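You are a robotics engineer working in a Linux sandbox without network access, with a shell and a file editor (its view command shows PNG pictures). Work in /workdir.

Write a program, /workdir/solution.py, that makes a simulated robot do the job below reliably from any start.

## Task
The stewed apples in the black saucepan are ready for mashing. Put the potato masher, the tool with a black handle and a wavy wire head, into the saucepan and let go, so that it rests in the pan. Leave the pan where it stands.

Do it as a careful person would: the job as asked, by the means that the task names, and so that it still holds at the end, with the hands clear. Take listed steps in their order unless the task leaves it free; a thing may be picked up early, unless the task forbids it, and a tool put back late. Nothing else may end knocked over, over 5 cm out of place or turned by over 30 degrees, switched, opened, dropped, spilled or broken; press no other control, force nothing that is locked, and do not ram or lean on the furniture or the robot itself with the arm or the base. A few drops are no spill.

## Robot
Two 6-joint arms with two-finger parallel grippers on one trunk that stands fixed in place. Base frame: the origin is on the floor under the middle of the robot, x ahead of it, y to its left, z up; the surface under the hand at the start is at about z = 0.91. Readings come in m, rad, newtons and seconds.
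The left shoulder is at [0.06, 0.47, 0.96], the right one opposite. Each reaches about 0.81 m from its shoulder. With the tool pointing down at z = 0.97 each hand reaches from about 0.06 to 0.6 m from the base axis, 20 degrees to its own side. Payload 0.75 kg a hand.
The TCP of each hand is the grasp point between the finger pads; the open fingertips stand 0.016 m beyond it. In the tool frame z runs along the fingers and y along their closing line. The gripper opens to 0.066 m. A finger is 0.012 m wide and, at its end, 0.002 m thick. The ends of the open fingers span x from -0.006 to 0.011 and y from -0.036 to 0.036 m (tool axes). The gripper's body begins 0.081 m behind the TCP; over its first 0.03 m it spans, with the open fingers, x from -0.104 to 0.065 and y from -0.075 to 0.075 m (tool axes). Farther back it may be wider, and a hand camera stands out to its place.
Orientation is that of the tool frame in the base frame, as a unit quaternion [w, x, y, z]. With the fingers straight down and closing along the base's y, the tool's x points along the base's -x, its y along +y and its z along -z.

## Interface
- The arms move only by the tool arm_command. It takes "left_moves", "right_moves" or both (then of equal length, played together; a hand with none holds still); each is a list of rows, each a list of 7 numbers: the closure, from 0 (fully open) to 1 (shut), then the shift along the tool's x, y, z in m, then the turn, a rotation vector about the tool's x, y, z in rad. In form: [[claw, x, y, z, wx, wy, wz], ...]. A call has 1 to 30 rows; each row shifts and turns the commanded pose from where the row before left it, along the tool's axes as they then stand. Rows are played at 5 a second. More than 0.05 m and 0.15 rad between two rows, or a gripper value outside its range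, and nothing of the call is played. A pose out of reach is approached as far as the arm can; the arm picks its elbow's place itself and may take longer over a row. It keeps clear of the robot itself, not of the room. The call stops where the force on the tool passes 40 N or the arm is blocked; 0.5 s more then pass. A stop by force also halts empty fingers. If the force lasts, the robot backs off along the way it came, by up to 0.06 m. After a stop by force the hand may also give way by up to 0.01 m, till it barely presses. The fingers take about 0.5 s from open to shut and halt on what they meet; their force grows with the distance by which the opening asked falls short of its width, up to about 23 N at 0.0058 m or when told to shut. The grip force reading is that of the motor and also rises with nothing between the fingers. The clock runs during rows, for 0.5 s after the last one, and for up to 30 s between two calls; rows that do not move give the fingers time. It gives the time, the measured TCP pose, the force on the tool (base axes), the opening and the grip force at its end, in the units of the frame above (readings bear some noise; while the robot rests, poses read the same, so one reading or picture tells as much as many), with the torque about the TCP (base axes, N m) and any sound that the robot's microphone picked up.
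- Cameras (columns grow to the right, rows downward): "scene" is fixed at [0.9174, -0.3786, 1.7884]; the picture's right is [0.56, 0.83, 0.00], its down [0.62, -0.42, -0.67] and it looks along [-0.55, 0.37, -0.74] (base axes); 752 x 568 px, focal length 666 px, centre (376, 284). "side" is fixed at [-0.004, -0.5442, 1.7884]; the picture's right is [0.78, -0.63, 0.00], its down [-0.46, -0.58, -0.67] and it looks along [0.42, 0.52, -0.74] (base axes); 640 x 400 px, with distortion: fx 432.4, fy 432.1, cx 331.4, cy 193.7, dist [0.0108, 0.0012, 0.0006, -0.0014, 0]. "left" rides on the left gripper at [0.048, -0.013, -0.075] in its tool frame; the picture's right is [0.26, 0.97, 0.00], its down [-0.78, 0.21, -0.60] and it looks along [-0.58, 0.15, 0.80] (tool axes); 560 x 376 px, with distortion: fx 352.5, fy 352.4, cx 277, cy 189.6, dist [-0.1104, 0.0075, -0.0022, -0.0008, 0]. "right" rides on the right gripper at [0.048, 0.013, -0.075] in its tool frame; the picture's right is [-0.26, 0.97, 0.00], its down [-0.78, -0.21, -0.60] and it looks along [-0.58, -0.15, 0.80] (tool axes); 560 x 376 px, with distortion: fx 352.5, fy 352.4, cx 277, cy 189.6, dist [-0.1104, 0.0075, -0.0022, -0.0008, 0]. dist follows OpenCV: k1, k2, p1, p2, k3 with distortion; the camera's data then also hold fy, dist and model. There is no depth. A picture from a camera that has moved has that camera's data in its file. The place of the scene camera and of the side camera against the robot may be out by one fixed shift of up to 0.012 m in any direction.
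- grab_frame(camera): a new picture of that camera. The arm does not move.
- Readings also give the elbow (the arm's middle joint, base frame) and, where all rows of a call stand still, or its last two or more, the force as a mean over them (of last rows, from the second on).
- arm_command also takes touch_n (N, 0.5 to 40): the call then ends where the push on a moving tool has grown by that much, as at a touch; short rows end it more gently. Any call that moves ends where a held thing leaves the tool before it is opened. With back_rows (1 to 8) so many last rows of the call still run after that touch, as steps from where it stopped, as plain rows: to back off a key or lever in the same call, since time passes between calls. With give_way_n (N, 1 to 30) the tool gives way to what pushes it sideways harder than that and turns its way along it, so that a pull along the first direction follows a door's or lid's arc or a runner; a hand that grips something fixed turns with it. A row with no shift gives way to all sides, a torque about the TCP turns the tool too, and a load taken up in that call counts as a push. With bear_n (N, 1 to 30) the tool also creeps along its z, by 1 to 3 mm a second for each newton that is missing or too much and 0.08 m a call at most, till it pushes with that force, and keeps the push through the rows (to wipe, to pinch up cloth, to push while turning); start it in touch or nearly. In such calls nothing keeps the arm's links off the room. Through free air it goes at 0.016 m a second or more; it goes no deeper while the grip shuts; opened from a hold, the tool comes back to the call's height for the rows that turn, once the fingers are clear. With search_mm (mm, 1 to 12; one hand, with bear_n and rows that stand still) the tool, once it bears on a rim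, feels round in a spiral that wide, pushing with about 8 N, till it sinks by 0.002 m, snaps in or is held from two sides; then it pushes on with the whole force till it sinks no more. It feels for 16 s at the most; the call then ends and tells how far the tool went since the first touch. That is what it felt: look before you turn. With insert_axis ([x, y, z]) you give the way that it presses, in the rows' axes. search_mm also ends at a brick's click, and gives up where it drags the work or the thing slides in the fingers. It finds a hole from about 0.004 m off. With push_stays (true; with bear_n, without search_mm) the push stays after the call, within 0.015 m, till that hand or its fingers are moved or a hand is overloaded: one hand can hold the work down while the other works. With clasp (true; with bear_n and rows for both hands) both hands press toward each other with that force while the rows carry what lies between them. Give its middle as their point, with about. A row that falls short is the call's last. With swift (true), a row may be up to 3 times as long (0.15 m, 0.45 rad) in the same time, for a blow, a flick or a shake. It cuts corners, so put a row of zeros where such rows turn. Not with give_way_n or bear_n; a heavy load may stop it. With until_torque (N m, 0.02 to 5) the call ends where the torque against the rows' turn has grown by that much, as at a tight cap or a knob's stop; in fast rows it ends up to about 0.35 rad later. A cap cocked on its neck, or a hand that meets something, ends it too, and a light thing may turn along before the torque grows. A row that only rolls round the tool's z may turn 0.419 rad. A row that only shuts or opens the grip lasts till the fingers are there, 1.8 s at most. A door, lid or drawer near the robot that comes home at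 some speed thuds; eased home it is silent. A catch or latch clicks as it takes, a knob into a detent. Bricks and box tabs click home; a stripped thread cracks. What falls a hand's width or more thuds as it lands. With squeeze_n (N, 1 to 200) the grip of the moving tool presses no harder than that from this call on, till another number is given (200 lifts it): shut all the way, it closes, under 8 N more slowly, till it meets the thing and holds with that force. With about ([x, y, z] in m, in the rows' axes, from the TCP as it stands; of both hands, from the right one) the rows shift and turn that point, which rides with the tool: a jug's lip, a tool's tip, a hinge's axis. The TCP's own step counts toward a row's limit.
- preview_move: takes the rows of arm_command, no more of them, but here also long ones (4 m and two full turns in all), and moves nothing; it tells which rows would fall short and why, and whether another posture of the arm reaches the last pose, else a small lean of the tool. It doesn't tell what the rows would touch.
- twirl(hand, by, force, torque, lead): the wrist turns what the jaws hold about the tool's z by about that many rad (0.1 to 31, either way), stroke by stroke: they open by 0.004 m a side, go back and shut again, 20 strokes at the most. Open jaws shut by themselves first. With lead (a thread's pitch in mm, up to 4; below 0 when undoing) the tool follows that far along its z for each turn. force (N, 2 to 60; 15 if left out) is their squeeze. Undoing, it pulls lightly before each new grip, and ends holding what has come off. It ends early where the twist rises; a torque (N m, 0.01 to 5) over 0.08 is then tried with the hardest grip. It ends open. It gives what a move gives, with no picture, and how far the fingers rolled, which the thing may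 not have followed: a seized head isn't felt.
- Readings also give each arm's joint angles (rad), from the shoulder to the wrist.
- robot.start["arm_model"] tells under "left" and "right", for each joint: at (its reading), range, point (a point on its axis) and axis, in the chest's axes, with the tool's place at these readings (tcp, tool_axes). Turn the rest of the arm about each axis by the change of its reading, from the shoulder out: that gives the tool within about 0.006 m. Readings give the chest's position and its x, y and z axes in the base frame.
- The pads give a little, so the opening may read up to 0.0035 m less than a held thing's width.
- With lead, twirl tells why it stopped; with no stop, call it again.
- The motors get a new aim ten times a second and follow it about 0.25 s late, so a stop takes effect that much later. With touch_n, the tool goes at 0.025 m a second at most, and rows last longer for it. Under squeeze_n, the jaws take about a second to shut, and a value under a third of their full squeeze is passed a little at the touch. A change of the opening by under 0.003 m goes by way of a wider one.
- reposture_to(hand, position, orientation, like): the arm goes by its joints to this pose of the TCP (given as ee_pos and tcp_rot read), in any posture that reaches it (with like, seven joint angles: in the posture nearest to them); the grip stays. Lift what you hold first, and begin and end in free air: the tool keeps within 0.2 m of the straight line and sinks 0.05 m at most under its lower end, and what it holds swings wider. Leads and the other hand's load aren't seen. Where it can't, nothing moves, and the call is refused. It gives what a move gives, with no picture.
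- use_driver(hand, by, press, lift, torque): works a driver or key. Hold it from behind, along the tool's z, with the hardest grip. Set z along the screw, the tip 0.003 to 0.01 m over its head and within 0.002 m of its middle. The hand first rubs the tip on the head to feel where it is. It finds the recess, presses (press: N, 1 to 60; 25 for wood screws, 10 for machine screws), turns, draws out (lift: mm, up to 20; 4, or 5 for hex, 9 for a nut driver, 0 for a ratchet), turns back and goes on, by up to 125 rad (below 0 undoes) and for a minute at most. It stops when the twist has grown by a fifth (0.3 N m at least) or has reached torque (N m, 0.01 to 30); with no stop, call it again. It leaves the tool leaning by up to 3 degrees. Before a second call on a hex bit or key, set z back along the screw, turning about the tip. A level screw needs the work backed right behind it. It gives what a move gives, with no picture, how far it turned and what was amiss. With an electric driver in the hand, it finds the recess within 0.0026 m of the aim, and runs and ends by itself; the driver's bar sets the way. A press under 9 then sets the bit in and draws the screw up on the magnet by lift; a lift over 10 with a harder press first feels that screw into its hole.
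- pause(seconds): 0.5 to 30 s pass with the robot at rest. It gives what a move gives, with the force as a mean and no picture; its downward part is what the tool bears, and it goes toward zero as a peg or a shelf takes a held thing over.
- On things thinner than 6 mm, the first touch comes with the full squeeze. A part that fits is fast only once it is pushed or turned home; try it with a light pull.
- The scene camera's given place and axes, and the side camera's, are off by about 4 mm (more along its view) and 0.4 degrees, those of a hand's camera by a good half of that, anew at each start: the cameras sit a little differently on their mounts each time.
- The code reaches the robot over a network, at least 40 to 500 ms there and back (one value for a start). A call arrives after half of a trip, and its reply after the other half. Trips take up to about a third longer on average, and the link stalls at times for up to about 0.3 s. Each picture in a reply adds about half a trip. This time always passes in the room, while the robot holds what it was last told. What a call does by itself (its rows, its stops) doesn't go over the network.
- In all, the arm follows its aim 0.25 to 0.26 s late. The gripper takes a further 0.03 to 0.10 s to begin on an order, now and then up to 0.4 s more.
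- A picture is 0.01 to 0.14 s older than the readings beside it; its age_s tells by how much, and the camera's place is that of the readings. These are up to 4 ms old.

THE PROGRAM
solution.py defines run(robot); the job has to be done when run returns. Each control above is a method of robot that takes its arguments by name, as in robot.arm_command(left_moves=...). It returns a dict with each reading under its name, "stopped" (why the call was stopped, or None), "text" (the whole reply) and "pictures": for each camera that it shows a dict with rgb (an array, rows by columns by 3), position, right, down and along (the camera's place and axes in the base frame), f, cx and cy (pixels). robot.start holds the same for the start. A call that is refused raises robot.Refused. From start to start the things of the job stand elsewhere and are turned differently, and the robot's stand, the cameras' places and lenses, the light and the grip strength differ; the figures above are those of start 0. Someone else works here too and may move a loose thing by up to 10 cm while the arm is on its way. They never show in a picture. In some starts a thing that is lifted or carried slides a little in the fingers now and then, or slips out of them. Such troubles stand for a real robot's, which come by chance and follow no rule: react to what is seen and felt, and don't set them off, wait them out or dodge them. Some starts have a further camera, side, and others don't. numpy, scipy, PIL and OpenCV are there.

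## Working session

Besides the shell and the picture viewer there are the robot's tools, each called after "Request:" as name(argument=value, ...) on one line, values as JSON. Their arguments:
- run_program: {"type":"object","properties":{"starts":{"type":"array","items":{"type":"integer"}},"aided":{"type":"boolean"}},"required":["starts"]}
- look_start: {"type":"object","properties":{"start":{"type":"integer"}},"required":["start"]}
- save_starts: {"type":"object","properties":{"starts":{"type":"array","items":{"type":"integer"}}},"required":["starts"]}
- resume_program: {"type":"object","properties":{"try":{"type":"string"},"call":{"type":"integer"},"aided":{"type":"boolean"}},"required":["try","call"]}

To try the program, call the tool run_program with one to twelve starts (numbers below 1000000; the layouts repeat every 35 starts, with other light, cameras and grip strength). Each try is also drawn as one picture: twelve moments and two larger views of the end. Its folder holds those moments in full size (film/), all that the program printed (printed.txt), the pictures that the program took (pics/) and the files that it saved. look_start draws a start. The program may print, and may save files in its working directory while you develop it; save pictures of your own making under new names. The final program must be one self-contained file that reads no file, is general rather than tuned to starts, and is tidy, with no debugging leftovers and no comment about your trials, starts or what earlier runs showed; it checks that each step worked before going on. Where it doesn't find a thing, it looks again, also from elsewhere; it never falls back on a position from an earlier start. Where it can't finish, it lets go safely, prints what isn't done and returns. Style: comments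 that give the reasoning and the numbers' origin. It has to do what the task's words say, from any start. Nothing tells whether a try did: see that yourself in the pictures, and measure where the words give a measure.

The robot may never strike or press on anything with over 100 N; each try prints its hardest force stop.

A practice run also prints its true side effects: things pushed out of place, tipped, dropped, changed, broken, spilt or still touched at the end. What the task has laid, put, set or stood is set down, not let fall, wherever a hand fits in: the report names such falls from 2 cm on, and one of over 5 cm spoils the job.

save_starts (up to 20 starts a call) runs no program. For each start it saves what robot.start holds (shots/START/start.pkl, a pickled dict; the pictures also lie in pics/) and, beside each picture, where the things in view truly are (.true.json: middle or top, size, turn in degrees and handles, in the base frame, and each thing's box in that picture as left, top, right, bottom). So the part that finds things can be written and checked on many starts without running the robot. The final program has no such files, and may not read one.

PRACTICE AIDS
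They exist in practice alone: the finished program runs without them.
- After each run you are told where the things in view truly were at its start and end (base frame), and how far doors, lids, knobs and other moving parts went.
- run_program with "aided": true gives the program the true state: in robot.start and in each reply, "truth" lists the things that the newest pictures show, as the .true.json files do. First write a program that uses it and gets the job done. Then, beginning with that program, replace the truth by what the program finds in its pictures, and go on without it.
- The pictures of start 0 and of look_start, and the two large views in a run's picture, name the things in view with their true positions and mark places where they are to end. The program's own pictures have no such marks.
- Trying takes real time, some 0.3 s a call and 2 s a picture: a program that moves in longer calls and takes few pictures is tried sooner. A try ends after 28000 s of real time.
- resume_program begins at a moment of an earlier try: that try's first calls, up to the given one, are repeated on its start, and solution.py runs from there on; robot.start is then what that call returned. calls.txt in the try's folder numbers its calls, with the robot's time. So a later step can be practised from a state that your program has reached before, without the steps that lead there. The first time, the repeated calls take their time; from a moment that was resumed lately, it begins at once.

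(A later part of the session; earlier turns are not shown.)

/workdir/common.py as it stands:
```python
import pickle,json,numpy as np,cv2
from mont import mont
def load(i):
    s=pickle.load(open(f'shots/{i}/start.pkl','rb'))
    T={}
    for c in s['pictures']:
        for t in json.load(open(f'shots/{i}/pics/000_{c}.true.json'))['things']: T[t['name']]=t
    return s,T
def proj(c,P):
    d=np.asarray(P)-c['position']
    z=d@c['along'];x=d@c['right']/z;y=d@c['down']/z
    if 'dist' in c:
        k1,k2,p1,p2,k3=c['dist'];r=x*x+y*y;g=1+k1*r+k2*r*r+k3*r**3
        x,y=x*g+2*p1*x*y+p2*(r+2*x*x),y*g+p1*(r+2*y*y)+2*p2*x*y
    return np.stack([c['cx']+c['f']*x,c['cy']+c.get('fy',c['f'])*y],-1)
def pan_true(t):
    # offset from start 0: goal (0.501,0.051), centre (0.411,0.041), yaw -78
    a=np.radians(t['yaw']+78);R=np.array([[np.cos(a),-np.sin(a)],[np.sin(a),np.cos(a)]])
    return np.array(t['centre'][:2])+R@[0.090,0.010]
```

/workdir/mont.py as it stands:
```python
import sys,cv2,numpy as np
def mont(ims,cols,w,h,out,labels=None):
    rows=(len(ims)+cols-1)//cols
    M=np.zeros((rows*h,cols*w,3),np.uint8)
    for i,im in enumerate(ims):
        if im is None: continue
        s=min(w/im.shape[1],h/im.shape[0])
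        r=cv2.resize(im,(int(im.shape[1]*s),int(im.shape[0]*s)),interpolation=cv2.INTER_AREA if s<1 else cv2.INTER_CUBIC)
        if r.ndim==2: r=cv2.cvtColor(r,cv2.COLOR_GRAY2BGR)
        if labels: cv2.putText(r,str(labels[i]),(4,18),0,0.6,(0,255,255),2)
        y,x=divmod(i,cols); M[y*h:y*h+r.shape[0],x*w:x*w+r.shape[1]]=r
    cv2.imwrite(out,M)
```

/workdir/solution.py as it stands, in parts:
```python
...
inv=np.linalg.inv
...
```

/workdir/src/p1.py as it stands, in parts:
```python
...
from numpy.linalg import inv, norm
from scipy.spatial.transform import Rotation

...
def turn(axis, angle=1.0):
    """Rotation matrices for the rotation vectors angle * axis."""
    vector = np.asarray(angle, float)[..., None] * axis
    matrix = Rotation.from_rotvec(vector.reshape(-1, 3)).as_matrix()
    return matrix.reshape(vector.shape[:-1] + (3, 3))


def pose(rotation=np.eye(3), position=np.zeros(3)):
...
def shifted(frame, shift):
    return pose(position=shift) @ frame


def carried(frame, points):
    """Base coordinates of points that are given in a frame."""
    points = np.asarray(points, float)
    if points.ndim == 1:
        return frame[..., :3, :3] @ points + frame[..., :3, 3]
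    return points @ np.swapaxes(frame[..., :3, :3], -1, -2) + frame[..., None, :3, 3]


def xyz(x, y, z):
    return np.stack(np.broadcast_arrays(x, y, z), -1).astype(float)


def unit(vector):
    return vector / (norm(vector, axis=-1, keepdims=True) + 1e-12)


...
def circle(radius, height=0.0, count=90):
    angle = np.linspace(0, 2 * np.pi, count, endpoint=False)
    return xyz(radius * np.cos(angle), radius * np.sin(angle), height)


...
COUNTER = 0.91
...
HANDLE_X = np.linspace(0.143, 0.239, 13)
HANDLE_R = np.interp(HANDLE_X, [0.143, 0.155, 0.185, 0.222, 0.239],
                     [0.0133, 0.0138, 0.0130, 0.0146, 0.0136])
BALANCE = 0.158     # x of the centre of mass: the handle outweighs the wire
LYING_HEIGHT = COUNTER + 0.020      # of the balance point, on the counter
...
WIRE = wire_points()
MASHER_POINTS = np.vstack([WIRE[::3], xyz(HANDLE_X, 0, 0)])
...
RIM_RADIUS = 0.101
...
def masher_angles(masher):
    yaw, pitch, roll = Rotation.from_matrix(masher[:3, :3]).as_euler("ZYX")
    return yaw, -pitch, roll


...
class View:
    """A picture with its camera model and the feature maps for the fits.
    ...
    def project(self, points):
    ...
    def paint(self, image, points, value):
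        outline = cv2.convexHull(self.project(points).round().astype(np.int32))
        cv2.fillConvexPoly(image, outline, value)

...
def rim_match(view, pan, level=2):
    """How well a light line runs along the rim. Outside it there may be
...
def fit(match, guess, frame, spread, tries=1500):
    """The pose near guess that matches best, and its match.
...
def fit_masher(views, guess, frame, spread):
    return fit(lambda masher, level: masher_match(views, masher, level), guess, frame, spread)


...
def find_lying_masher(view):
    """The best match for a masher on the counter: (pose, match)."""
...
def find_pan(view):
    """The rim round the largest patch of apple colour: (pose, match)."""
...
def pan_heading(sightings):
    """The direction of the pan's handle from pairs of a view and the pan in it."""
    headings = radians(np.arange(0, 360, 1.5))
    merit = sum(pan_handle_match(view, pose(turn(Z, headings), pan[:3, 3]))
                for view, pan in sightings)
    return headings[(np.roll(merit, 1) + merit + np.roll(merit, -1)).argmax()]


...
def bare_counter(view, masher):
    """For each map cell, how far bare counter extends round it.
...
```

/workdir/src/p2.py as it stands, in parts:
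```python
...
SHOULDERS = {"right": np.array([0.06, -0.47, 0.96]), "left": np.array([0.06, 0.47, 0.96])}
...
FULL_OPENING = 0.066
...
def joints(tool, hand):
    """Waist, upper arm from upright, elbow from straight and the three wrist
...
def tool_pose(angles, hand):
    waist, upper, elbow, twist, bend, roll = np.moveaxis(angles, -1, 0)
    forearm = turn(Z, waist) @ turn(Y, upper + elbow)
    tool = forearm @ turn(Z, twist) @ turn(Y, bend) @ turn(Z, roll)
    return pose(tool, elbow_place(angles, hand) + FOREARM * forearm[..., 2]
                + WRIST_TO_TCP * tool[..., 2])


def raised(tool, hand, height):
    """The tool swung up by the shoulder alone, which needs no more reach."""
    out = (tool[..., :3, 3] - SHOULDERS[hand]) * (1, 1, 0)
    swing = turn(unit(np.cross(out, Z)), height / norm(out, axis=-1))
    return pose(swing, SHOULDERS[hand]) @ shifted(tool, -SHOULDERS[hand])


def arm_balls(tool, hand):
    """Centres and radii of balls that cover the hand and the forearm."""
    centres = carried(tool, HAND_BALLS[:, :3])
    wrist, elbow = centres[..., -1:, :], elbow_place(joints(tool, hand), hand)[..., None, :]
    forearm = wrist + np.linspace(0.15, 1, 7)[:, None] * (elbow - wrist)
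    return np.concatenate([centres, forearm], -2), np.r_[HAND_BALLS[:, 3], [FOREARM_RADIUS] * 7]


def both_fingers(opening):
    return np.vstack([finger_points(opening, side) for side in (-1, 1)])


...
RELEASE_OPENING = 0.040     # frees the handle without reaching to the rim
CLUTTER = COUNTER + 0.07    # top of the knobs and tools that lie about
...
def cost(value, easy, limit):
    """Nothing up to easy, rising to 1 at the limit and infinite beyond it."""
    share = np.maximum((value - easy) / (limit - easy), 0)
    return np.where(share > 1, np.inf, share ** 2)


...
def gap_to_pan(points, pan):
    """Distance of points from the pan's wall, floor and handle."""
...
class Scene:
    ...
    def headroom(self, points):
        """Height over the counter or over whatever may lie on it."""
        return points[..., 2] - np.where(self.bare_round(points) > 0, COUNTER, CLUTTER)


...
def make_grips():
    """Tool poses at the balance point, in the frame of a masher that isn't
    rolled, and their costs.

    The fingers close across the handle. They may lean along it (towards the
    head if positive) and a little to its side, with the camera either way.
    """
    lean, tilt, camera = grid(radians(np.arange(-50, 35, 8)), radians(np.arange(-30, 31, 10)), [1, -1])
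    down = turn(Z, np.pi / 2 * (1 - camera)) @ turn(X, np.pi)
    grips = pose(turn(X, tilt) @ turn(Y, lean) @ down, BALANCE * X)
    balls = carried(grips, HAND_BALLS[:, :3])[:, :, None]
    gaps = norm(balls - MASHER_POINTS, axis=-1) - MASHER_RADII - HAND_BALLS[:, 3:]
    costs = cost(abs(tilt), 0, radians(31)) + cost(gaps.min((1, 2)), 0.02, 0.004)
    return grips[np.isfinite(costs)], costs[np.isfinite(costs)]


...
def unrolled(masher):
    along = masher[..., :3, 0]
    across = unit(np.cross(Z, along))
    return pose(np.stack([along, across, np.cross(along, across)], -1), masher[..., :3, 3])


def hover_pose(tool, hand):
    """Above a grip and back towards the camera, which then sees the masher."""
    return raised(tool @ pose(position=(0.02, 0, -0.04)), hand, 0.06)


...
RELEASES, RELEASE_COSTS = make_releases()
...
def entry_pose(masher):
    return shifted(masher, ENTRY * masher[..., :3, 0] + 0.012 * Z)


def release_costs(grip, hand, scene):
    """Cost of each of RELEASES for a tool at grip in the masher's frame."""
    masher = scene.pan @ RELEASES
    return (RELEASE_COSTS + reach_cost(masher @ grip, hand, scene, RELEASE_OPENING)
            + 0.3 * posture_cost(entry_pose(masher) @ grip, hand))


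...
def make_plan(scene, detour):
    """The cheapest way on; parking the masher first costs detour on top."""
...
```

View /workdir/v/z.png

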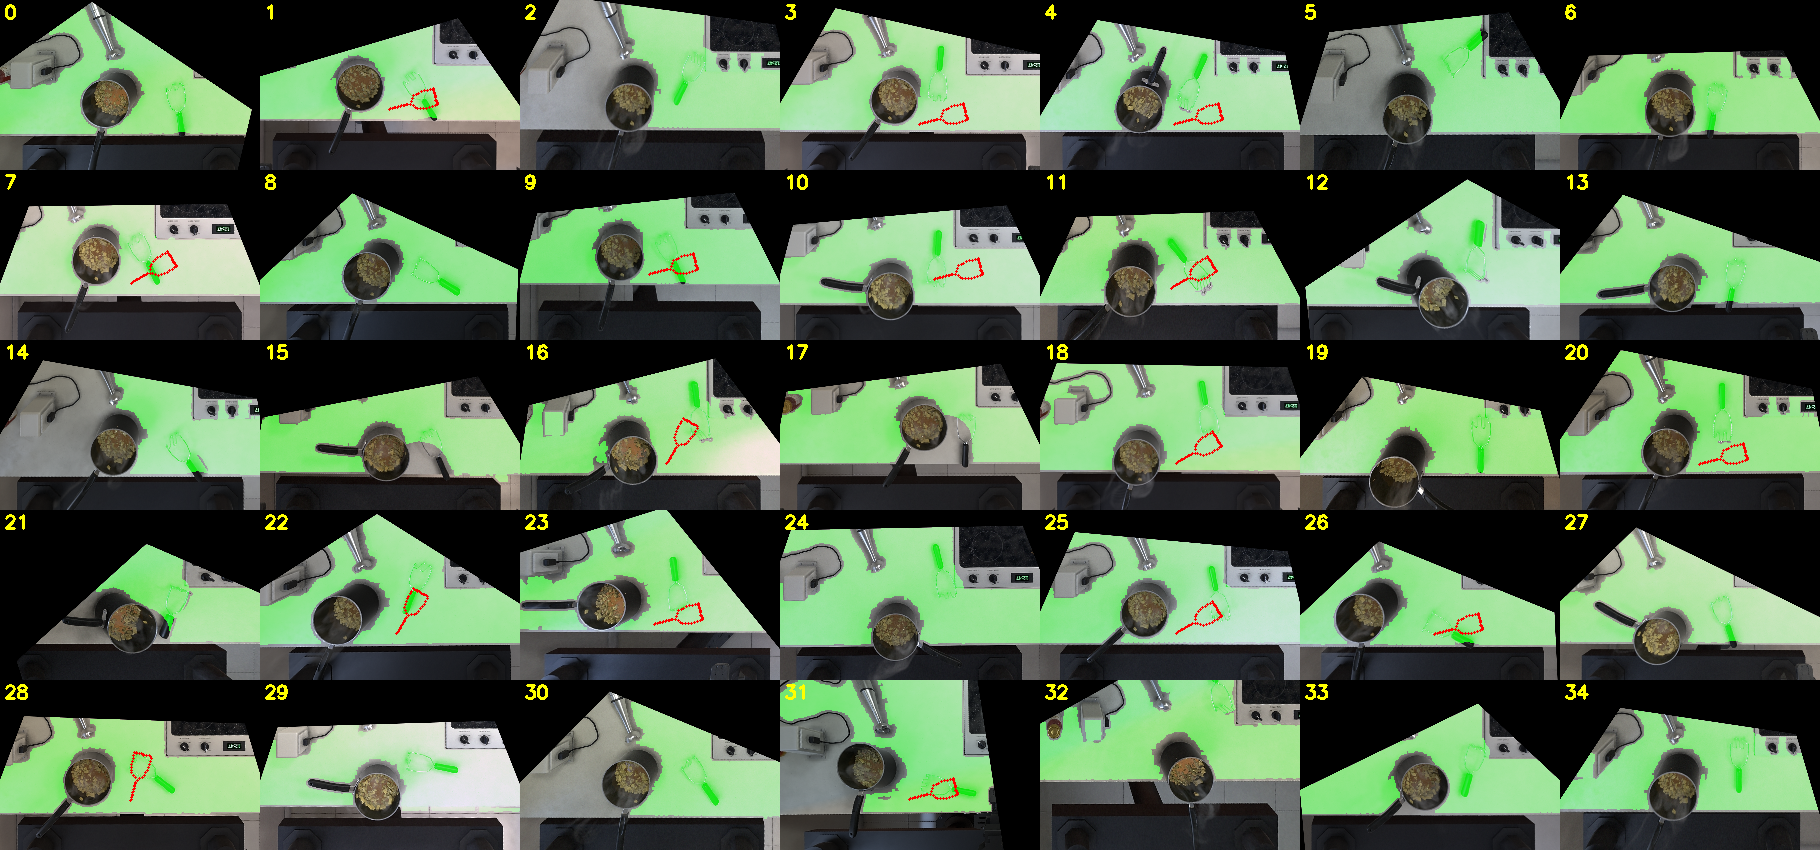

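```bash
cd /workdir; cat > src/p3.py <<'EOF'


# -------------------------------------------------------------------- moving

class Setback(Exception):
    """A step didn't work; the job is taken up again from a fresh look."""


def between(start, goal, step, angle):
    """Poses on the straight way to goal, at most step and angle apart."""
    shift = goal[:3, 3] - start[:3, 3]
    rotation = Rotation.from_matrix(start[:3, :3].T @ goal[:3, :3]).as_rotvec()
    count = int(max(norm(shift) / step, norm(rotation) / angle)) + 1
    share = np.arange(1, count + 1) / count
    return pose(start[:3, :3] @ turn(rotation, share), start[:3, 3] + share[:, None] * shift)


class Arm:
    """One arm, steered so that its measured pose follows the poses given.

    Friction and weight hold each joint behind its aim, by an angle that
    depends on the way it last turned. These lags are learnt as the arm moves
    and added to the aims.
    """

    def __init__(self, robot, hand):
        self.robot, self.hand = robot, hand
        self.read(robot.start)
        self.home = self.aim = self.tool
        self.closure = 0.0
        self.held = None                # the masher's pose in the tool frame
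        self.way = np.zeros(6, int)     # 1 where a joint's angle last grew
        self.lags = np.zeros((2, 6))
        self.lags[0, 1] = -0.03         # the shoulder's, while it lifts

    def read(self, reply):
        w, x, y, z = reply[f"{self.hand}_tcp_rot"]
        self.tool = pose(Rotation.from_quat([x, y, z, w]).as_matrix(), reply[f"{self.hand}_ee_pos"])
        self.opening = reply[f"{self.hand}_gripper_width"]

    def look(self):
        picture = self.robot.grab_frame(camera=self.hand)["pictures"][self.hand]
        return View(picture, self.tool, self.opening)

    def play(self, aims):
        """Send the aims as rows. Returns why the arm stopped, if it did."""
        rows = []
        for goal in aims:
            for aim in between(self.aim, goal, 0.049, 0.148):      # a row's limits
                step = inv(self.aim) @ aim
                rotation = Rotation.from_matrix(step[:3, :3]).as_rotvec()
                rows.append([float(value) for value in (self.closure, *step[:3, 3], *rotation)])
                self.aim = aim
        for first in range(0, len(rows), 30):
            reply = self.robot.arm_command(**{f"{self.hand}_moves": rows[first:first + 30]})
            self.read(reply)
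            if reply["stopped"]:
                self.aim = self.tool    # after a stop, rows go on from where the tool is
                return reply["stopped"]
        return None

    def follow(self, tools, step):
        """Pass through the tool poses, by about step in each row."""
        path = [self.tool]
        for tool in tools:
            path.extend(between(path[-1], tool, step, 4 * step))
        angles, each = joints(np.array(path), self.hand), np.arange(6)
        aims, last = [], angles[0]
        for wanted in angles[1:]:
            moves = abs(wanted - last) > 0.002
            self.way = np.where(moves, wanted > last, self.way)
            last = np.where(moves, wanted, last)
            aims.append(wanted + self.lags[self.way, each])
        stopped = self.play(tool_pose(np.array(aims), self.hand))
        if not stopped:
            # A larger lag than friction explains comes from a touch.
            lags = aims[-1] - joints(self.tool, self.hand)
            self.lags[self.way, each] = np.clip(lags, -0.07, [0.03, 0.015, 0.03, 0.07, 0.07, 0.07])
        return stopped

    def settle(self, goal, tolerance, step=0.01):
        for _ in range(3):
            stopped = self.follow([goal], step)
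            if stopped or norm(self.tool[:3, 3] - goal[:3, 3]) < tolerance:
                break
        return stopped

    def set_opening(self, opening):
        self.closure = 1 - opening / FULL_OPENING
        # The fingers need up to 0.5 s to begin and 0.5 s for their way.
        return self.play([self.aim] * 5)

    def travel(self, goal, scene):
        """Go by the joints to goal, swinging up as far as the way needs."""
        ends = joints(np.array([self.tool, goal]), self.hand)
        count = int((abs(ends[1] - ends[0]) / [0.04, 0.05, 0.07, 0.09, 0.09, 0.1]).max()) + 3
        path = tool_pose(np.linspace(*ends, count), self.hand)
        heights = np.arange(0, 0.3, 0.015)[:, None]
        tools = raised(path, self.hand, heights)
        centres, radii = arm_balls(tools, self.hand)
        points = both_fingers(self.opening)
        if self.held is not None:
            points = np.vstack([points, carried(self.held, MASHER_POINTS)])
        centres = np.concatenate([centres, carried(tools, points)], -2)
        radii = np.r_[radii, [0.005] * len(points)]
        blocked = ((gap_to_pan(centres, scene.pan) - radii < 0.035)
                   | (scene.headroom(centres) - radii < 0.02))
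        if self.held is None:
            blocked |= centres[..., 2] - radii < CLUTTER
        need = ((heights + 0.015) * blocked.any(-1)).max(0)
        need = maximum_filter1d(need, 5)
        lift = np.minimum(np.maximum.accumulate(need), np.maximum.accumulate(need[::-1])[::-1])
        return self.follow([*raised(path, self.hand, lift), goal], 0.035)


def expect(stopped):
    if stopped:
        raise Setback(f"the arm stopped ({stopped})")


# ------------------------------------------------------------------- the job

def balance_frame(masher):
    return unrolled(masher) @ pose(position=BALANCE * X)


def sight_masher(arm, guess, spread):
    masher, match = fit_masher([arm.look()], guess, balance_frame(guess), spread)
    if match < 0.3:
        raise Setback("the hand's camera doesn't see the masher where it was")
    return masher


def sight_held(arm):
    guess = arm.tool @ arm.held
    along, across = guess[:3, 0], arm.tool[:3, 1]
    normal = unit(np.cross(along, across))
    frame = pose(np.c_[along, np.cross(normal, along), normal], arm.tool[:3, 3])
    view = arm.look()
    masher, match = fit_masher([view], guess, frame, [0.006, 0.002, 0.003, 0.1, 0.08, 0.02])
    arm.held = inv(arm.tool) @ masher
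    return view


def grasp_pose(masher, grip, opening):
    """The tool at its grip, but with the fingertips 2 mm over the counter."""
    tool = unrolled(masher) @ grip
    counter = carried(masher, BALANCE * X)[2] - (LYING_HEIGHT - COUNTER)
    lowest = carried(tool, both_fingers(opening))[:, 2].min()
    return shifted(tool, (counter + 0.002 - lowest) * Z)


def take(arm, grip, scene):
    masher = scene.masher
    arm.closure = 0.0
    expect(arm.travel(hover_pose(unrolled(masher) @ grip, arm.hand), scene))
    masher = sight_masher(arm, masher, [0.014, 0.014, 0.005, 0.15, 0.05, 0.07])
    expect(arm.settle(raised(grasp_pose(masher, grip, 0.046), arm.hand, 0.025), 0.006, 0.015))
    masher = sight_masher(arm, masher, [0.005, 0.005, 0.004, 0.08, 0.03, 0.03])
    arm.closure = 0.3
    arm.settle(grasp_pose(masher, grip, 0.046), 0.0025, 0.005)
    masher = sight_masher(arm, masher, [0.003, 0.003, 0.003, 0.05, 0.02, 0.02])
    arm.set_opening(0)
    if not 0.02 < arm.opening < 0.034:
        raise Setback("the fingers missed the handle")
    arm.held = inv(grip) @ pose(turn(X, masher_angles(masher)[2]))
    expect(arm.follow([raised(arm.tool, arm.hand, 0.04)], 0.01))
    sight_held(arm)


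def let_go(arm):
    arm.set_opening(RELEASE_OPENING)
    arm.held = None
    arm.follow([arm.tool @ pose(position=-0.05 * Z)], 0.01)


def park(arm, spot, scene):
    goal = spot @ inv(arm.held)
    expect(arm.travel(raised(goal, arm.hand, 0.04), scene))
    sight_held(arm)
    goal = spot @ inv(arm.held)
    expect(arm.follow([raised(goal, arm.hand, 0.02)], 0.01))
    arm.settle(raised(goal, arm.hand, 0.006), 0.003, 0.005)
    let_go(arm)


def sight_pan(arm, view, pan):
    view.paint(view.open, carried(arm.tool @ arm.held, (xyz(HANDLE_X, 0, 0)[:, None] + circle(0.017, count=12)[:, [2, 0, 1]]).reshape(-1, 3)), 0)
    return fit(lambda p, level: rim_match(view, p, level), pan, pose(position=arm.tool[:3, 3]),
               [0.012, 0.012, 0.005, 0.05, 0.05, 0.0])


def put_in(arm, scene):
    costs = release_costs(inv(arm.held), arm.hand, scene)
    release = scene.pan @ RELEASES[costs.argmin()]
    entry = entry_pose(release) @ inv(arm.held)
    expect(arm.travel(raised(entry, arm.hand, 0.12), scene))
    sight_pan(arm, sight_held(arm), scene.pan)
    expect(arm.follow([raised(entry, arm.hand, 0.06)], 0.015))
    sight_pan(arm, sight_held(arm), scene.pan)
    expect(arm.follow([entry], 0.015))
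    sight_pan(arm, sight_held(arm), scene.pan)
    arm.settle(release @ inv(arm.held), 0.003, 0.006)
    sight_pan(arm, sight_held(arm), scene.pan)
    let_go(arm)
    arm.closure = 0
    arm.follow([raised(arm.tool, arm.hand, 0.04)], 0.015)
    arm.look()


def fixed_views(robot):
    cameras = [name for name in ("scene", "side") if name in robot.start["pictures"]]
    return [View(robot.grab_frame(camera=name)["pictures"][name]) for name in cameras]


def survey(robot):
    views = fixed_views(robot)
    pans = [find_pan(view)[0] for view in views]
    pan = pose(turn(Z, pan_heading(zip(views, pans))), np.mean(pans, 0)[:3, 3])
    masher, match = find_lying_masher(views[0])
    return Scene(masher, pan, bare_counter(views[0], masher))


def run(robot):
    arms = {hand: Arm(robot, hand) for hand in SHOULDERS}
    detour = 1.0
    for _ in range(4):
        scene = survey(robot)
        plan = make_plan(scene, detour)
        if not np.isfinite(plan.cost):
            print("no plan")
            return
        arm = arms[plan.hand]
        done = False
        try:
            take(arm, plan.grip, scene)
            if plan.parking is None:
                put_in(arm, scene)
                done = True
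            else:
                park(arm, plan.parking, scene)
                detour += 1
        except Setback as setback:
            print(setback)
            let_go(arm)
        arm.closure = 0
        arm.travel(arm.home, scene)
        if done:
            break
    fixed_views(robot)
EOF
cat > src/dbg.py <<'EOF'


# ======================= DEBUG (not in the final file)
import pickle as _pk, traceback as _tb, sys as _sys
_LOG = []
def _where():
    f = _sys._getframe(2); names = []
    while f and f.f_code.co_name != "run":
        if not f.f_code.co_name.startswith("_") and not f.f_code.co_name.startswith("<"): names.append(f.f_code.co_name)
        f = f.f_back
    return "/".join(names[::-1])
class _Spy:
    def __init__(s, r):
        s._r = r; s.start = r.start; s.Refused = r.Refused; s.n = 0
        _LOG.append(dict(kind="start", n=0, where="", reply=r.start))
    def __getattr__(s, name):
        def _call(**kw):
            rep = getattr(s._r, name)(**kw); s.n += 1
            _LOG.append(dict(kind=name, n=s.n, where=_where(), args=kw, reply=rep))
            return rep
        return _call
def _plain(x):
    if isinstance(x, (View, _Spy)) or callable(x): return None
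    if isinstance(x, Arm): return dict(hand=x.hand, tool=x.tool, aim=x.aim, held=x.held, lags=x.lags.copy(), way=x.way, opening=x.opening)
    if isinstance(x, (list, tuple)): return [_plain(y) for y in x]
    if hasattr(x, "__dataclass_fields__"): return {k: (None if k == "bare" else _plain(v)) for k, v in vars(x).items()}
    if isinstance(x, (np.ndarray, np.generic, float, int, str, type(None))): return x
    return None
def _wrap(f, name):
    def _g(*a, **k):
        before = _plain(a); out = f(*a, **k)
        _LOG.append(dict(kind=name, where=_where(), args=before, after=_plain(a[0]) if a else None, out=_plain(out)))
        return out
    return _g
for _n in ("fit", "fit_rim", "make_plan", "survey", "plan_drag", "find_masher_at_rim", "find_lying_masher", "rests_in"):
    if _n in globals(): globals()[_n] = _wrap(globals()[_n], _n)
Arm.follow = _wrap(Arm.follow, "follow")
_run = run
def run(robot):
    try:
        _run(_Spy(robot))
    except Exception:
        print(_tb.format_exc()[-600:])
    _pk.dump(_LOG, open("log.pkl", "wb"))
EOF
cat > build.sh <<'EOF'
#!/bin/bash
cd /workdir; cat src/p1.py src/p2.py src/p3.py > solution.py
[ "$1" = -d ] && cat src/dbg.py >> solution.py
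[ -n "$2" ] && cat "$2" >> solution.py
python -c "import solution"
EOF
chmod +x build.sh
python - <<'EOF'
s=open('/workdir/src/p1.py').read()
s=s.replace("from scipy.spatial","from scipy.ndimage import maximum_filter1d\nfrom scipy.spatial")
open('/workdir/src/p1.py','w').write(s)
s=open('/workdir/src/p2.py').read()
s=s.replace("radians(np.arange(-30, 31, 10))","radians(np.arange(-16, 17, 8))").replace("cost(abs(tilt), 0, radians(31))","cost(abs(tilt), 0, radians(17))")
open('/workdir/src/p2.py','w').write(s)
EOF
./build.sh -d
```

```text
(no output)
```

Request:
run_program(starts=[0,11,13,22], aided=true)

```text
start 0: the program ran to its end; ended at 76 s after 45 calls; force stops 0; side effects: none; picture: runs/007_start0/film.png
truly, at the start (base frame, m): potato masher middle [0.414, -0.253, 0.939], turned 98.0 degrees; saucepan middle [0.411, 0.041, 0.981], turned -78.0 degrees; lid middle [0.6, 0.58, 1.002], turned 90.0 degrees; honey jar middle [0.6, 0.58, 0.958], turned 90.0 degrees; back right burner knob middle [0.617, -0.515, 0.926], turned to 0.0 degrees (shut 0.0, open 245.0); blender plug middle [0.63, 0.347, 0.978], turned 0.0 degrees; front right burner knob middle [0.617, -0.415, 0.926], turned to 230.0 degrees (shut 0.0, open 245.0)
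truly, at the end (base frame, m): potato masher middle [0.511, 0.021, 1.013], turned -141.0 degrees; saucepan middle [0.411, 0.041, 0.981], turned -78.0 degrees; lid middle [0.6, 0.58, 1.002], turned 90.0 degrees; honey jar middle [0.6, 0.58, 0.958], turned 90.0 degrees; blender plug middle [0.63, 0.347, 0.978], turned 0.0 degrees; back right burner knob middle [0.617, -0.515, 0.926], turned to 0.0 degrees (shut 0.0, open 245.0); front right burner knob middle [0.617, -0.415, 0.926], turned to 230.0 degrees (shut 0.0, open 245.0)
truly, parts that move: back right burner knob turns from 0 (shut) to 245 (open) degrees: 0 at the start, 0 to 0 on the way, 0 at the end; front right burner knob turns from 0 (shut) to 245 (open) degrees: 230 at the start, 230 to 230 on the way, 230 at the end; blender rotor turns from 0 (shut) to 360 (open) degrees: 0 at the start, 0 to 0 on the way, 0 at the end
the arm stopped (stopped in row 1 (right hand): the held thing left the tool; the commanded pose is now the measured one)

start 11: the program ran to its end; ended at 80 s after 30 calls; force stops 0; side effects: none; picture: runs/007_start11/film.png
truly, at the start (base frame, m): potato masher middle [0.519, -0.082, 0.939], turned -50.0 degrees; saucepan middle [0.418, 0.219, 0.981], turned -120.0 degrees; blender plug middle [0.63, 0.497, 0.978], turned 0.0 degrees; back right burner knob middle [0.617, -0.365, 0.926], turned to 0.0 degrees (shut 0.0, open 245.0); lid middle [0.6, 0.73, 1.002], turned 90.0 degrees; oven knob middle [0.617, -0.655, 0.926], turned to 0.0 degrees (shut 0.0, open 245.0); front right burner knob middle [0.617, -0.265, 0.926], turned to 230.0 degrees (shut 0.0, open 245.0); honey jar middle [0.6, 0.73, 0.958], turned 90.0 degrees
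truly, at the end (base frame, m): potato masher middle [0.519, -0.082, 0.939], turned -50.0 degrees; saucepan middle [0.418, 0.219, 0.981], turned -120.0 degrees; blender plug middle [0.63, 0.497, 0.978], turned 0.0 degrees; back right burner knob middle [0.617, -0.365, 0.926], turned to 0.0 degrees (shut 0.0, open 245.0); lid middle [0.6, 0.73, 1.002], turned 90.0 degrees; oven knob middle [0.617, -0.655, 0.926], turned to 0.0 degrees (shut 0.0, open 245.0); honey jar middle [0.6, 0.73, 0.958], turned 90.0 degrees; front right burner knob middle [0.617, -0.265, 0.926], turned to 230.0 degrees (shut 0.0, open 245.0)
truly, parts that move: back right burner knob turns from 0 (shut) to 245 (open) degrees: 0 at the start, 0 to 0 on the way, 0 at the end; oven knob turns from 0 (shut) to 245 (open) degrees: 0 at the start, 0 to 0 on the way, 0 at the end; front right burner knob turns from 0 (shut) to 245 (open) degrees: 230 at the start, 230 to 230 on the way, 230 at the end; blender rotor turns from 0 (shut) to 360 (open) degrees: 0 at the start, 0 to 0 on the way, 0 at the end
the hand's camera doesn't see the masher where it was
the hand's camera doesn't see the masher where it was
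the hand's camera doesn't see the masher where it was
the hand's camera doesn't see the masher where it was

start 13: the program ran to its end; ended at 100 s after 44 calls; force stops 0; side effects: none; picture: runs/007_start13/film.png
truly, at the start (base frame, m): potato masher middle [0.379, -0.223, 0.939], turned 79.0 degrees; saucepan middle [0.392, 0.127, 0.981], turned -156.0 degrees; blender plug middle [0.63, 0.447, 0.978], turned 0.0 degrees; back right burner knob middle [0.617, -0.415, 0.926], turned to 0.0 degrees (shut 0.0, open 245.0); lid middle [0.6, 0.68, 1.002], turned 90.0 degrees; honey jar middle [0.6, 0.68, 0.958], turned 90.0 degrees; front right burner knob middle [0.617, -0.315, 0.926], turned to 230.0 degrees (shut 0.0, open 245.0)
truly, at the end (base frame, m): potato masher middle [0.379, -0.223, 0.939], turned 79.0 degrees; saucepan middle [0.392, 0.127, 0.981], turned -156.0 degrees; blender plug middle [0.63, 0.447, 0.978], turned 0.0 degrees; lid middle [0.6, 0.68, 1.002], turned 90.0 degrees; back right burner knob middle [0.617, -0.415, 0.926], turned to 0.0 degrees (shut 0.0, open 245.0); honey jar middle [0.6, 0.68, 0.958], turned 90.0 degrees; front right burner knob middle [0.617, -0.315, 0.926], turned to 230.0 degrees (shut 0.0, open 245.0)
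truly, parts that move: back right burner knob turns from 0 (shut) to 245 (open) degrees: 0 at the start, 0 to 0 on the way, 0 at the end; front right burner knob turns from 0 (shut) to 245 (open) degrees: 230 at the start, 230 to 230 on the way, 230 at the end; blender rotor turns from 0 (shut) to 360 (open) degrees: 0 at the start, 0 to 0 on the way, 0 at the end
the hand's camera doesn't see the masher where it was
the hand's camera doesn't see the masher where it was
the hand's camera doesn't see the masher where it was
the hand's camera doesn't see the masher where it was

start 22: the program ran to its end; ended at 78 s after 46 calls; force stops 0; side effects: none; picture: runs/007_start22/film.png
truly, at the start (base frame, m): potato masher middle [0.572, -0.135, 0.939], turned 67.0 degrees; saucepan middle [0.408, 0.142, 0.981], turned -83.0 degrees; lid middle [0.6, 0.63, 1.002], turned 90.0 degrees; blender plug middle [0.63, 0.397, 0.978], turned 0.0 degrees; back right burner knob middle [0.617, -0.465, 0.926], turned to 0.0 degrees (shut 0.0, open 245.0); honey jar middle [0.6, 0.63, 0.958], turned 90.0 degrees; front right burner knob middle [0.617, -0.365, 0.926], turned to 230.0 degrees (shut 0.0, open 245.0)
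truly, at the end (base frame, m): potato masher middle [0.49, 0.172, 1.016], turned 17.0 degrees; saucepan middle [0.408, 0.142, 0.981], turned -83.0 degrees; lid middle [0.6, 0.63, 1.002], turned 90.0 degrees; blender plug middle [0.63, 0.397, 0.978], turned 0.0 degrees; back right burner knob middle [0.617, -0.465, 0.926], turned to 0.0 degrees (shut 0.0, open 245.0); honey jar middle [0.6, 0.63, 0.958], turned 90.0 degrees; front right burner knob middle [0.617, -0.365, 0.926], turned to 230.0 degrees (shut 0.0, open 245.0)
truly, parts that move: back right burner knob turns from 0 (shut) to 245 (open) degrees: 0 at the start, 0 to 0 on the way, 0 at the end; front right burner knob turns from 0 (shut) to 245 (open) degrees: 230 at the start, 230 to 230 on the way, 230 at the end; blender rotor turns from 0 (shut) to 360 (open) degrees: 0 at the start, 0 to 0 on the way, 0 at the end
```

View /workdir/runs/007_start22/film.png

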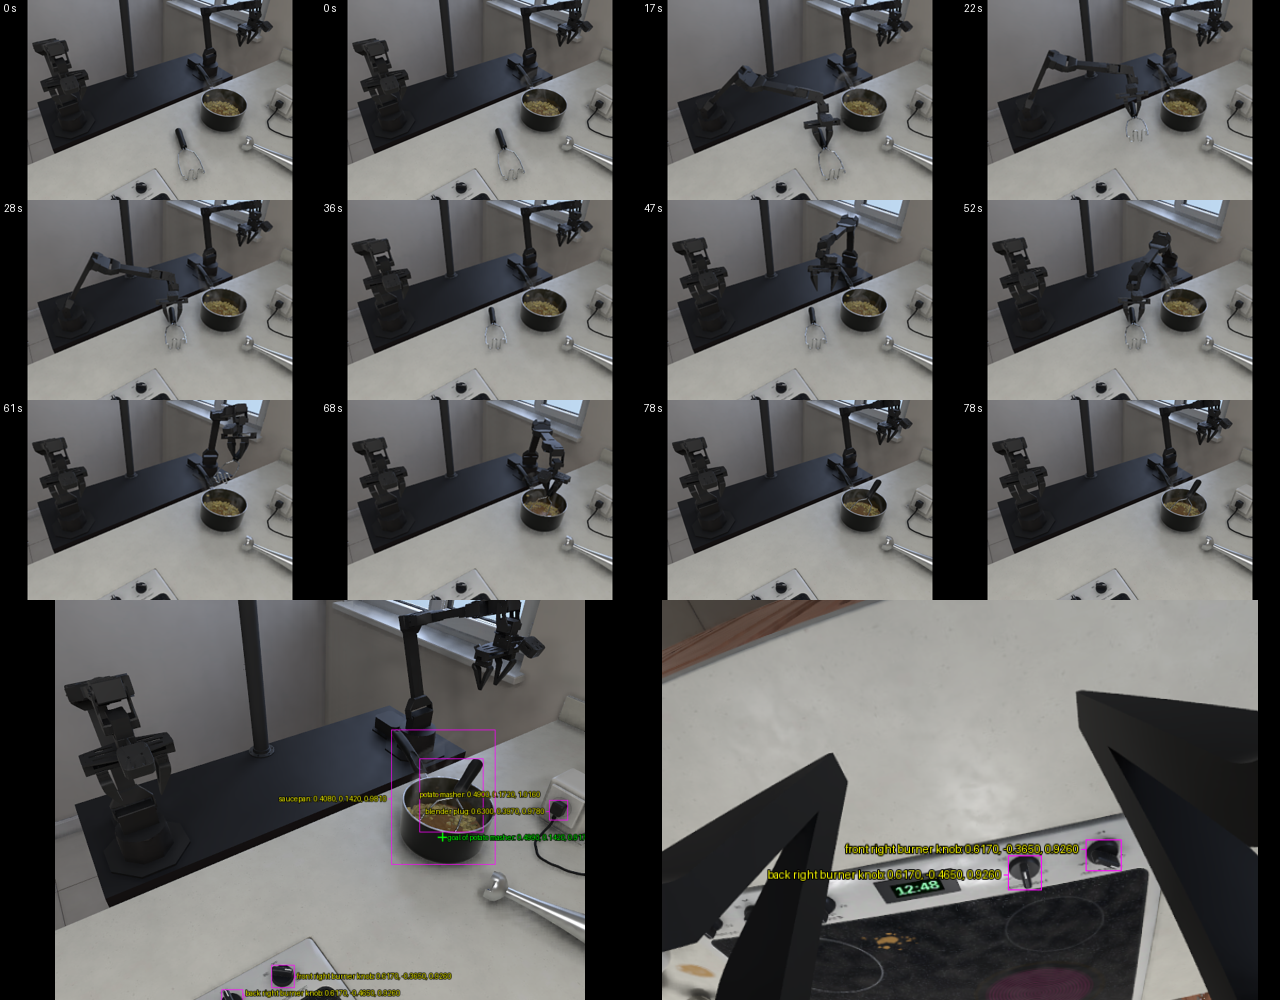

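```bash
cd /workdir; cat > lg.py <<'EOF'
# usage: lg.py run[:filter] ... ; -p prints motions ; -i draws hand-camera fits
import sys
from common import *
exec(open('src/p1.py').read()+open('src/p2.py').read()+open('src/p3.py').read())
np.set_printoptions(precision=3,suppress=True,linewidth=200)
def draw(c,M=None,P=None,col=(0,0,255),im=None):
    v=View(c)
    if im is None: im=(255*(c['rgb'][...,::-1]/255.)**.7).astype(np.uint8).copy()
    pts=[np.zeros((0,3))]
    if M is not None:
        ce=carried(M,xyz(HANDLE_X,0,0));a=unit(np.cross(M[:3,0],ce-v.origin))*HANDLE_R[:,None]
        en=np.cross(unit(ce-v.origin),a)
        pts+=[carried(M,WIRE),ce+a,ce-a,ce[:1]-.8*en[:1],ce[-1:]+en[-1:]]
    if P is not None: pts+=[carried(P,circle(RIM_RADIUS))]
    for q in v.project(np.vstack(pts)): cv2.circle(im,tuple(q.round().astype(int)),2 if c['f']<400 else 1,col,-1)
    return im
def log(run): return pickle.load(open(f'runs/{run}/log.pkl','rb'))
def mm(x): return (np.asarray(x)*1e3).round().astype(int)
def dg(x): return np.degrees(x).round().astype(int)
if __name__=='__main__':
  ims=[];labs=[]
  for a in sys.argv[1:]:
    if a[0]=='-':continue
    run,_,flt=a.partition(':');L=log(run);print('==',run)
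    for e in L:
        k=e['kind'];show=any(f in e['where'] for f in flt.split(','))
        if k=='grab_frame': cam=e['args']['camera'];c=e['reply']['pictures'][cam];n=e['n']
        if k=='arm_command': rep=e['reply'];n=e['n']
        if not show: continue
        if k=='follow' and '-p' in sys.argv:
            A=e['after'];g=e['args'][1][-1];h=A['hand']
            print(n,e['where'],h[0],mm(g[:3,3]),'err',mm(A['tool'][:3,3]-g[:3,3]),dg(Rotation.from_matrix(A['tool'][:3,:3]@g[:3,:3].T).as_rotvec()),'lag',mm(A['lags'][A['way'],range(6)]),'F',np.round(rep[h+'_ft_force']),'w',mm(A['opening']),(e['out'] or '')[:70])
        if k in('fit','fit_rim') and cam in('left','right'):
            T,m=e['out'];pan='pan' in e['where'] or k=='fit_rim';g=e['args'][1];p=np.zeros(3) if pan else BALANCE*X
            if '-f' in sys.argv: print('   ',n,e['where'],'match %.2f'%m,mm(carried(T,p)),'d',mm(carried(T,p)-carried(g,p)),dg(masher_angles(T)))
            if '-i' in sys.argv:
                if labs and labs[-1].startswith(f'{run[9:]}:{n} '): draw(c,None if pan else T,T if pan else None,(0,255,0) if pan else (0,0,255),ims[-1]);labs[-1]+=' %.2f'%m
                else: ims.append(draw(c,None if pan else T,T if pan else None,(0,255,0) if pan else (0,0,255)));labs.append(f'{run[9:]}:{n} %.2f'%m)
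  if ims: mont(ims,5,392,263,'v/z.png',labs)
EOF
python lg.py -p -f -i 007_start22; python lg.py -i 007_start22 007_start0 007_start11 007_start13
```

```text
== 007_start22
3 take/travel r [ 493 -109 1013] err [-1 -2 -2] [-1  0  0] lag [ 1  0 -5 -1 -7  3] F [-4. -5.  2.] w 66 
    4 take/sight_masher/fit_masher match 0.73 [ 540 -124  930] d [10 -2  0] [157  -2  -1]
5 take/settle r [ 541 -124  956] err [-2  1  0] [0 0 0] lag [ -7   4 -17  10  -1  -6] F [-20. -20.  -4.] w 66 
    6 take/sight_masher/fit_masher match 0.57 [ 541 -123  933] d [1 2 3] [156  -1   0]
7 take/settle r [ 541 -123  934] err [2 1 1] [0 0 0] lag [-4 -1 -4  7 -3  1] F [-21. -20.  -4.] w 46 
    8 take/sight_masher/fit_masher match 0.40 [ 542 -123  934] d [1 0 1] [156  -1  -2]
10 take r [ 543 -122  975] err [ 1  1 -9] [-1  0  0] lag [  1 -50   4   3  -4   4] F [18. 19. -0.] w 27 
    11 take/sight_held/fit_masher match 0.55 [ 546 -121  966] d [2 0 0] [157  -4  -2]
12 park/travel r [398 -74 971] err [1 2 3] [ 1 -1  0] lag [ -1 -50   7   7  -2  -1] F [ 9. 13. -4.] w 27 
    13 park/sight_held/fit_masher match 0.55 [402 -73 973] d [ 1 -1  0] [150  -5  -4]
14 park r [398 -74 950] err [ 0 -1 -1] [-1  0  0] lag [-6 -6 10 10 -9  3] F [2. 5. 6.] w 27 
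15 park/settle r [398 -74 936] err [ 0 -1  1] [0 0 0] lag [ -3  -4  10   6 -11  -1] F [-1.  0.  4.] w 27 
17 park/let_go r [373 -62 978] err [ 0 -3 -1] [0 0 0] lag [  0 -47  -9  12  -1  -2] F [  0.  -3. -10.] w 40 
19 travel r [ 300 -470 1158] err [-5  3  7] [ 0 -2  0] lag [ -9 -16  10   4   4 -12] F [12.  2.  9.] w 66 
23 take/travel l [ 350  -52 1013] err [ 2  4 -6] [1 0 0] lag [ -4  -6  -5  -4 -11  -5] F [-8. 20. -3.] w 66 
    24 take/sight_masher/fit_masher match 0.74 [396 -74 937] d [12 -1  6] [146  -5  -5]
25 take/settle l [397 -75 963] err [0 0 0] [ 0 -1  0] lag [  4  -7  -6 -14 -11   7] F [-12.  22.  -3.] w 66 
    26 take/sight_masher/fit_masher match 0.61 [394 -73 937] d [-2  1  0] [146  -4  -5]
27 take/settle l [394 -73 938] err [ 1 -1  2] [0 0 0] lag [ 2 -8  1 -8 -2 -2] F [-11.  20.  -2.] w 46 
    28 take/sight_masher/fit_masher match 0.54 [392 -74 938] d [-2 -1  0] [146  -4  -5]
30 take l [395 -74 980] err [  1   1 -17] [2 1 0] lag [  0 -58   6  -1 -11  -4] F [  8. -14.  -4.] w 27 
    31 take/sight_held/fit_masher match 0.53 [397 -73 961] d [ 1  0 -2] [146  -6  -3]
32 put_in/travel l [ 434  255 1182] err [-5 -1 14] [-2 -2  0] lag [  8 -30   2  -8   5   5] F [ 15. -11.  11.] w 27 
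    33 put_in/sight_held/fit_masher match 0.44 [ 429  254 1193] d [-1  0  0] [109  16 -22]
    33 put_in/sight_pan match 0.07 [ 479  146 1026] d [-16  12  -3] [164   1  -1]
34 put_in l [ 455  243 1125] err [-2  1  1] [0 0 0] lag [  9  -1   1 -10   3   5] F [-6.  3. -4.] w 27 
    35 put_in/sight_held/fit_masher match 0.50 [ 454  245 1124] d [ 0  0 -1] [106  24 -17]
    35 put_in/sight_pan match 0.41 [ 494  147 1025] d [-1 12 -4] [163  -2  -2]
36 put_in l [ 470  234 1066] err [ 1  1 -1] [0 0 0] lag [ 6  2 -6 -9 -1  3] F [-12.   6.  -7.] w 27 
    37 put_in/sight_held/fit_masher match 0.38 [ 471  236 1063] d [0 0 0] [104  29  -9]
    37 put_in/sight_pan match 0.27 [ 494  144 1023] d [-1 10 -6] [164   0  -1]
38 put_in/settle l [ 477  204 1038] err [-1  1  0] [0 0 0] lag [ -3   4 -11  -3  -3   1] F [-16.  12.  -6.] w 27 
    39 put_in/sight_held/fit_masher match 0.31 [ 477  205 1032] d [ 0 -1 -2] [104  30 -10]
    39 put_in/sight_pan match 0.22 [ 509  140 1019] d [ 14   6 -10] [163   1   0]
41 put_in/let_go l [ 471  203 1086] err [ 0  0 -1] [0 0 0] lag [ -2   7 -20  -3  11   2] F [-21.  15. -14.] w 41 
42 put_in l [ 461  210 1124] err [-1 -3  0] [0 0 0] lag [  6 -43   2  -7  -8   6] F [  0.   2. -10.] w 66 
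44 travel l [ 300  470 1158] err [-3  0  8] [-1 -2  0] lag [ -3 -18   8   2   2 -10] F [12. -1. 11.] w 66 
== 007_start22
== 007_start0
== 007_start11
== 007_start13
```

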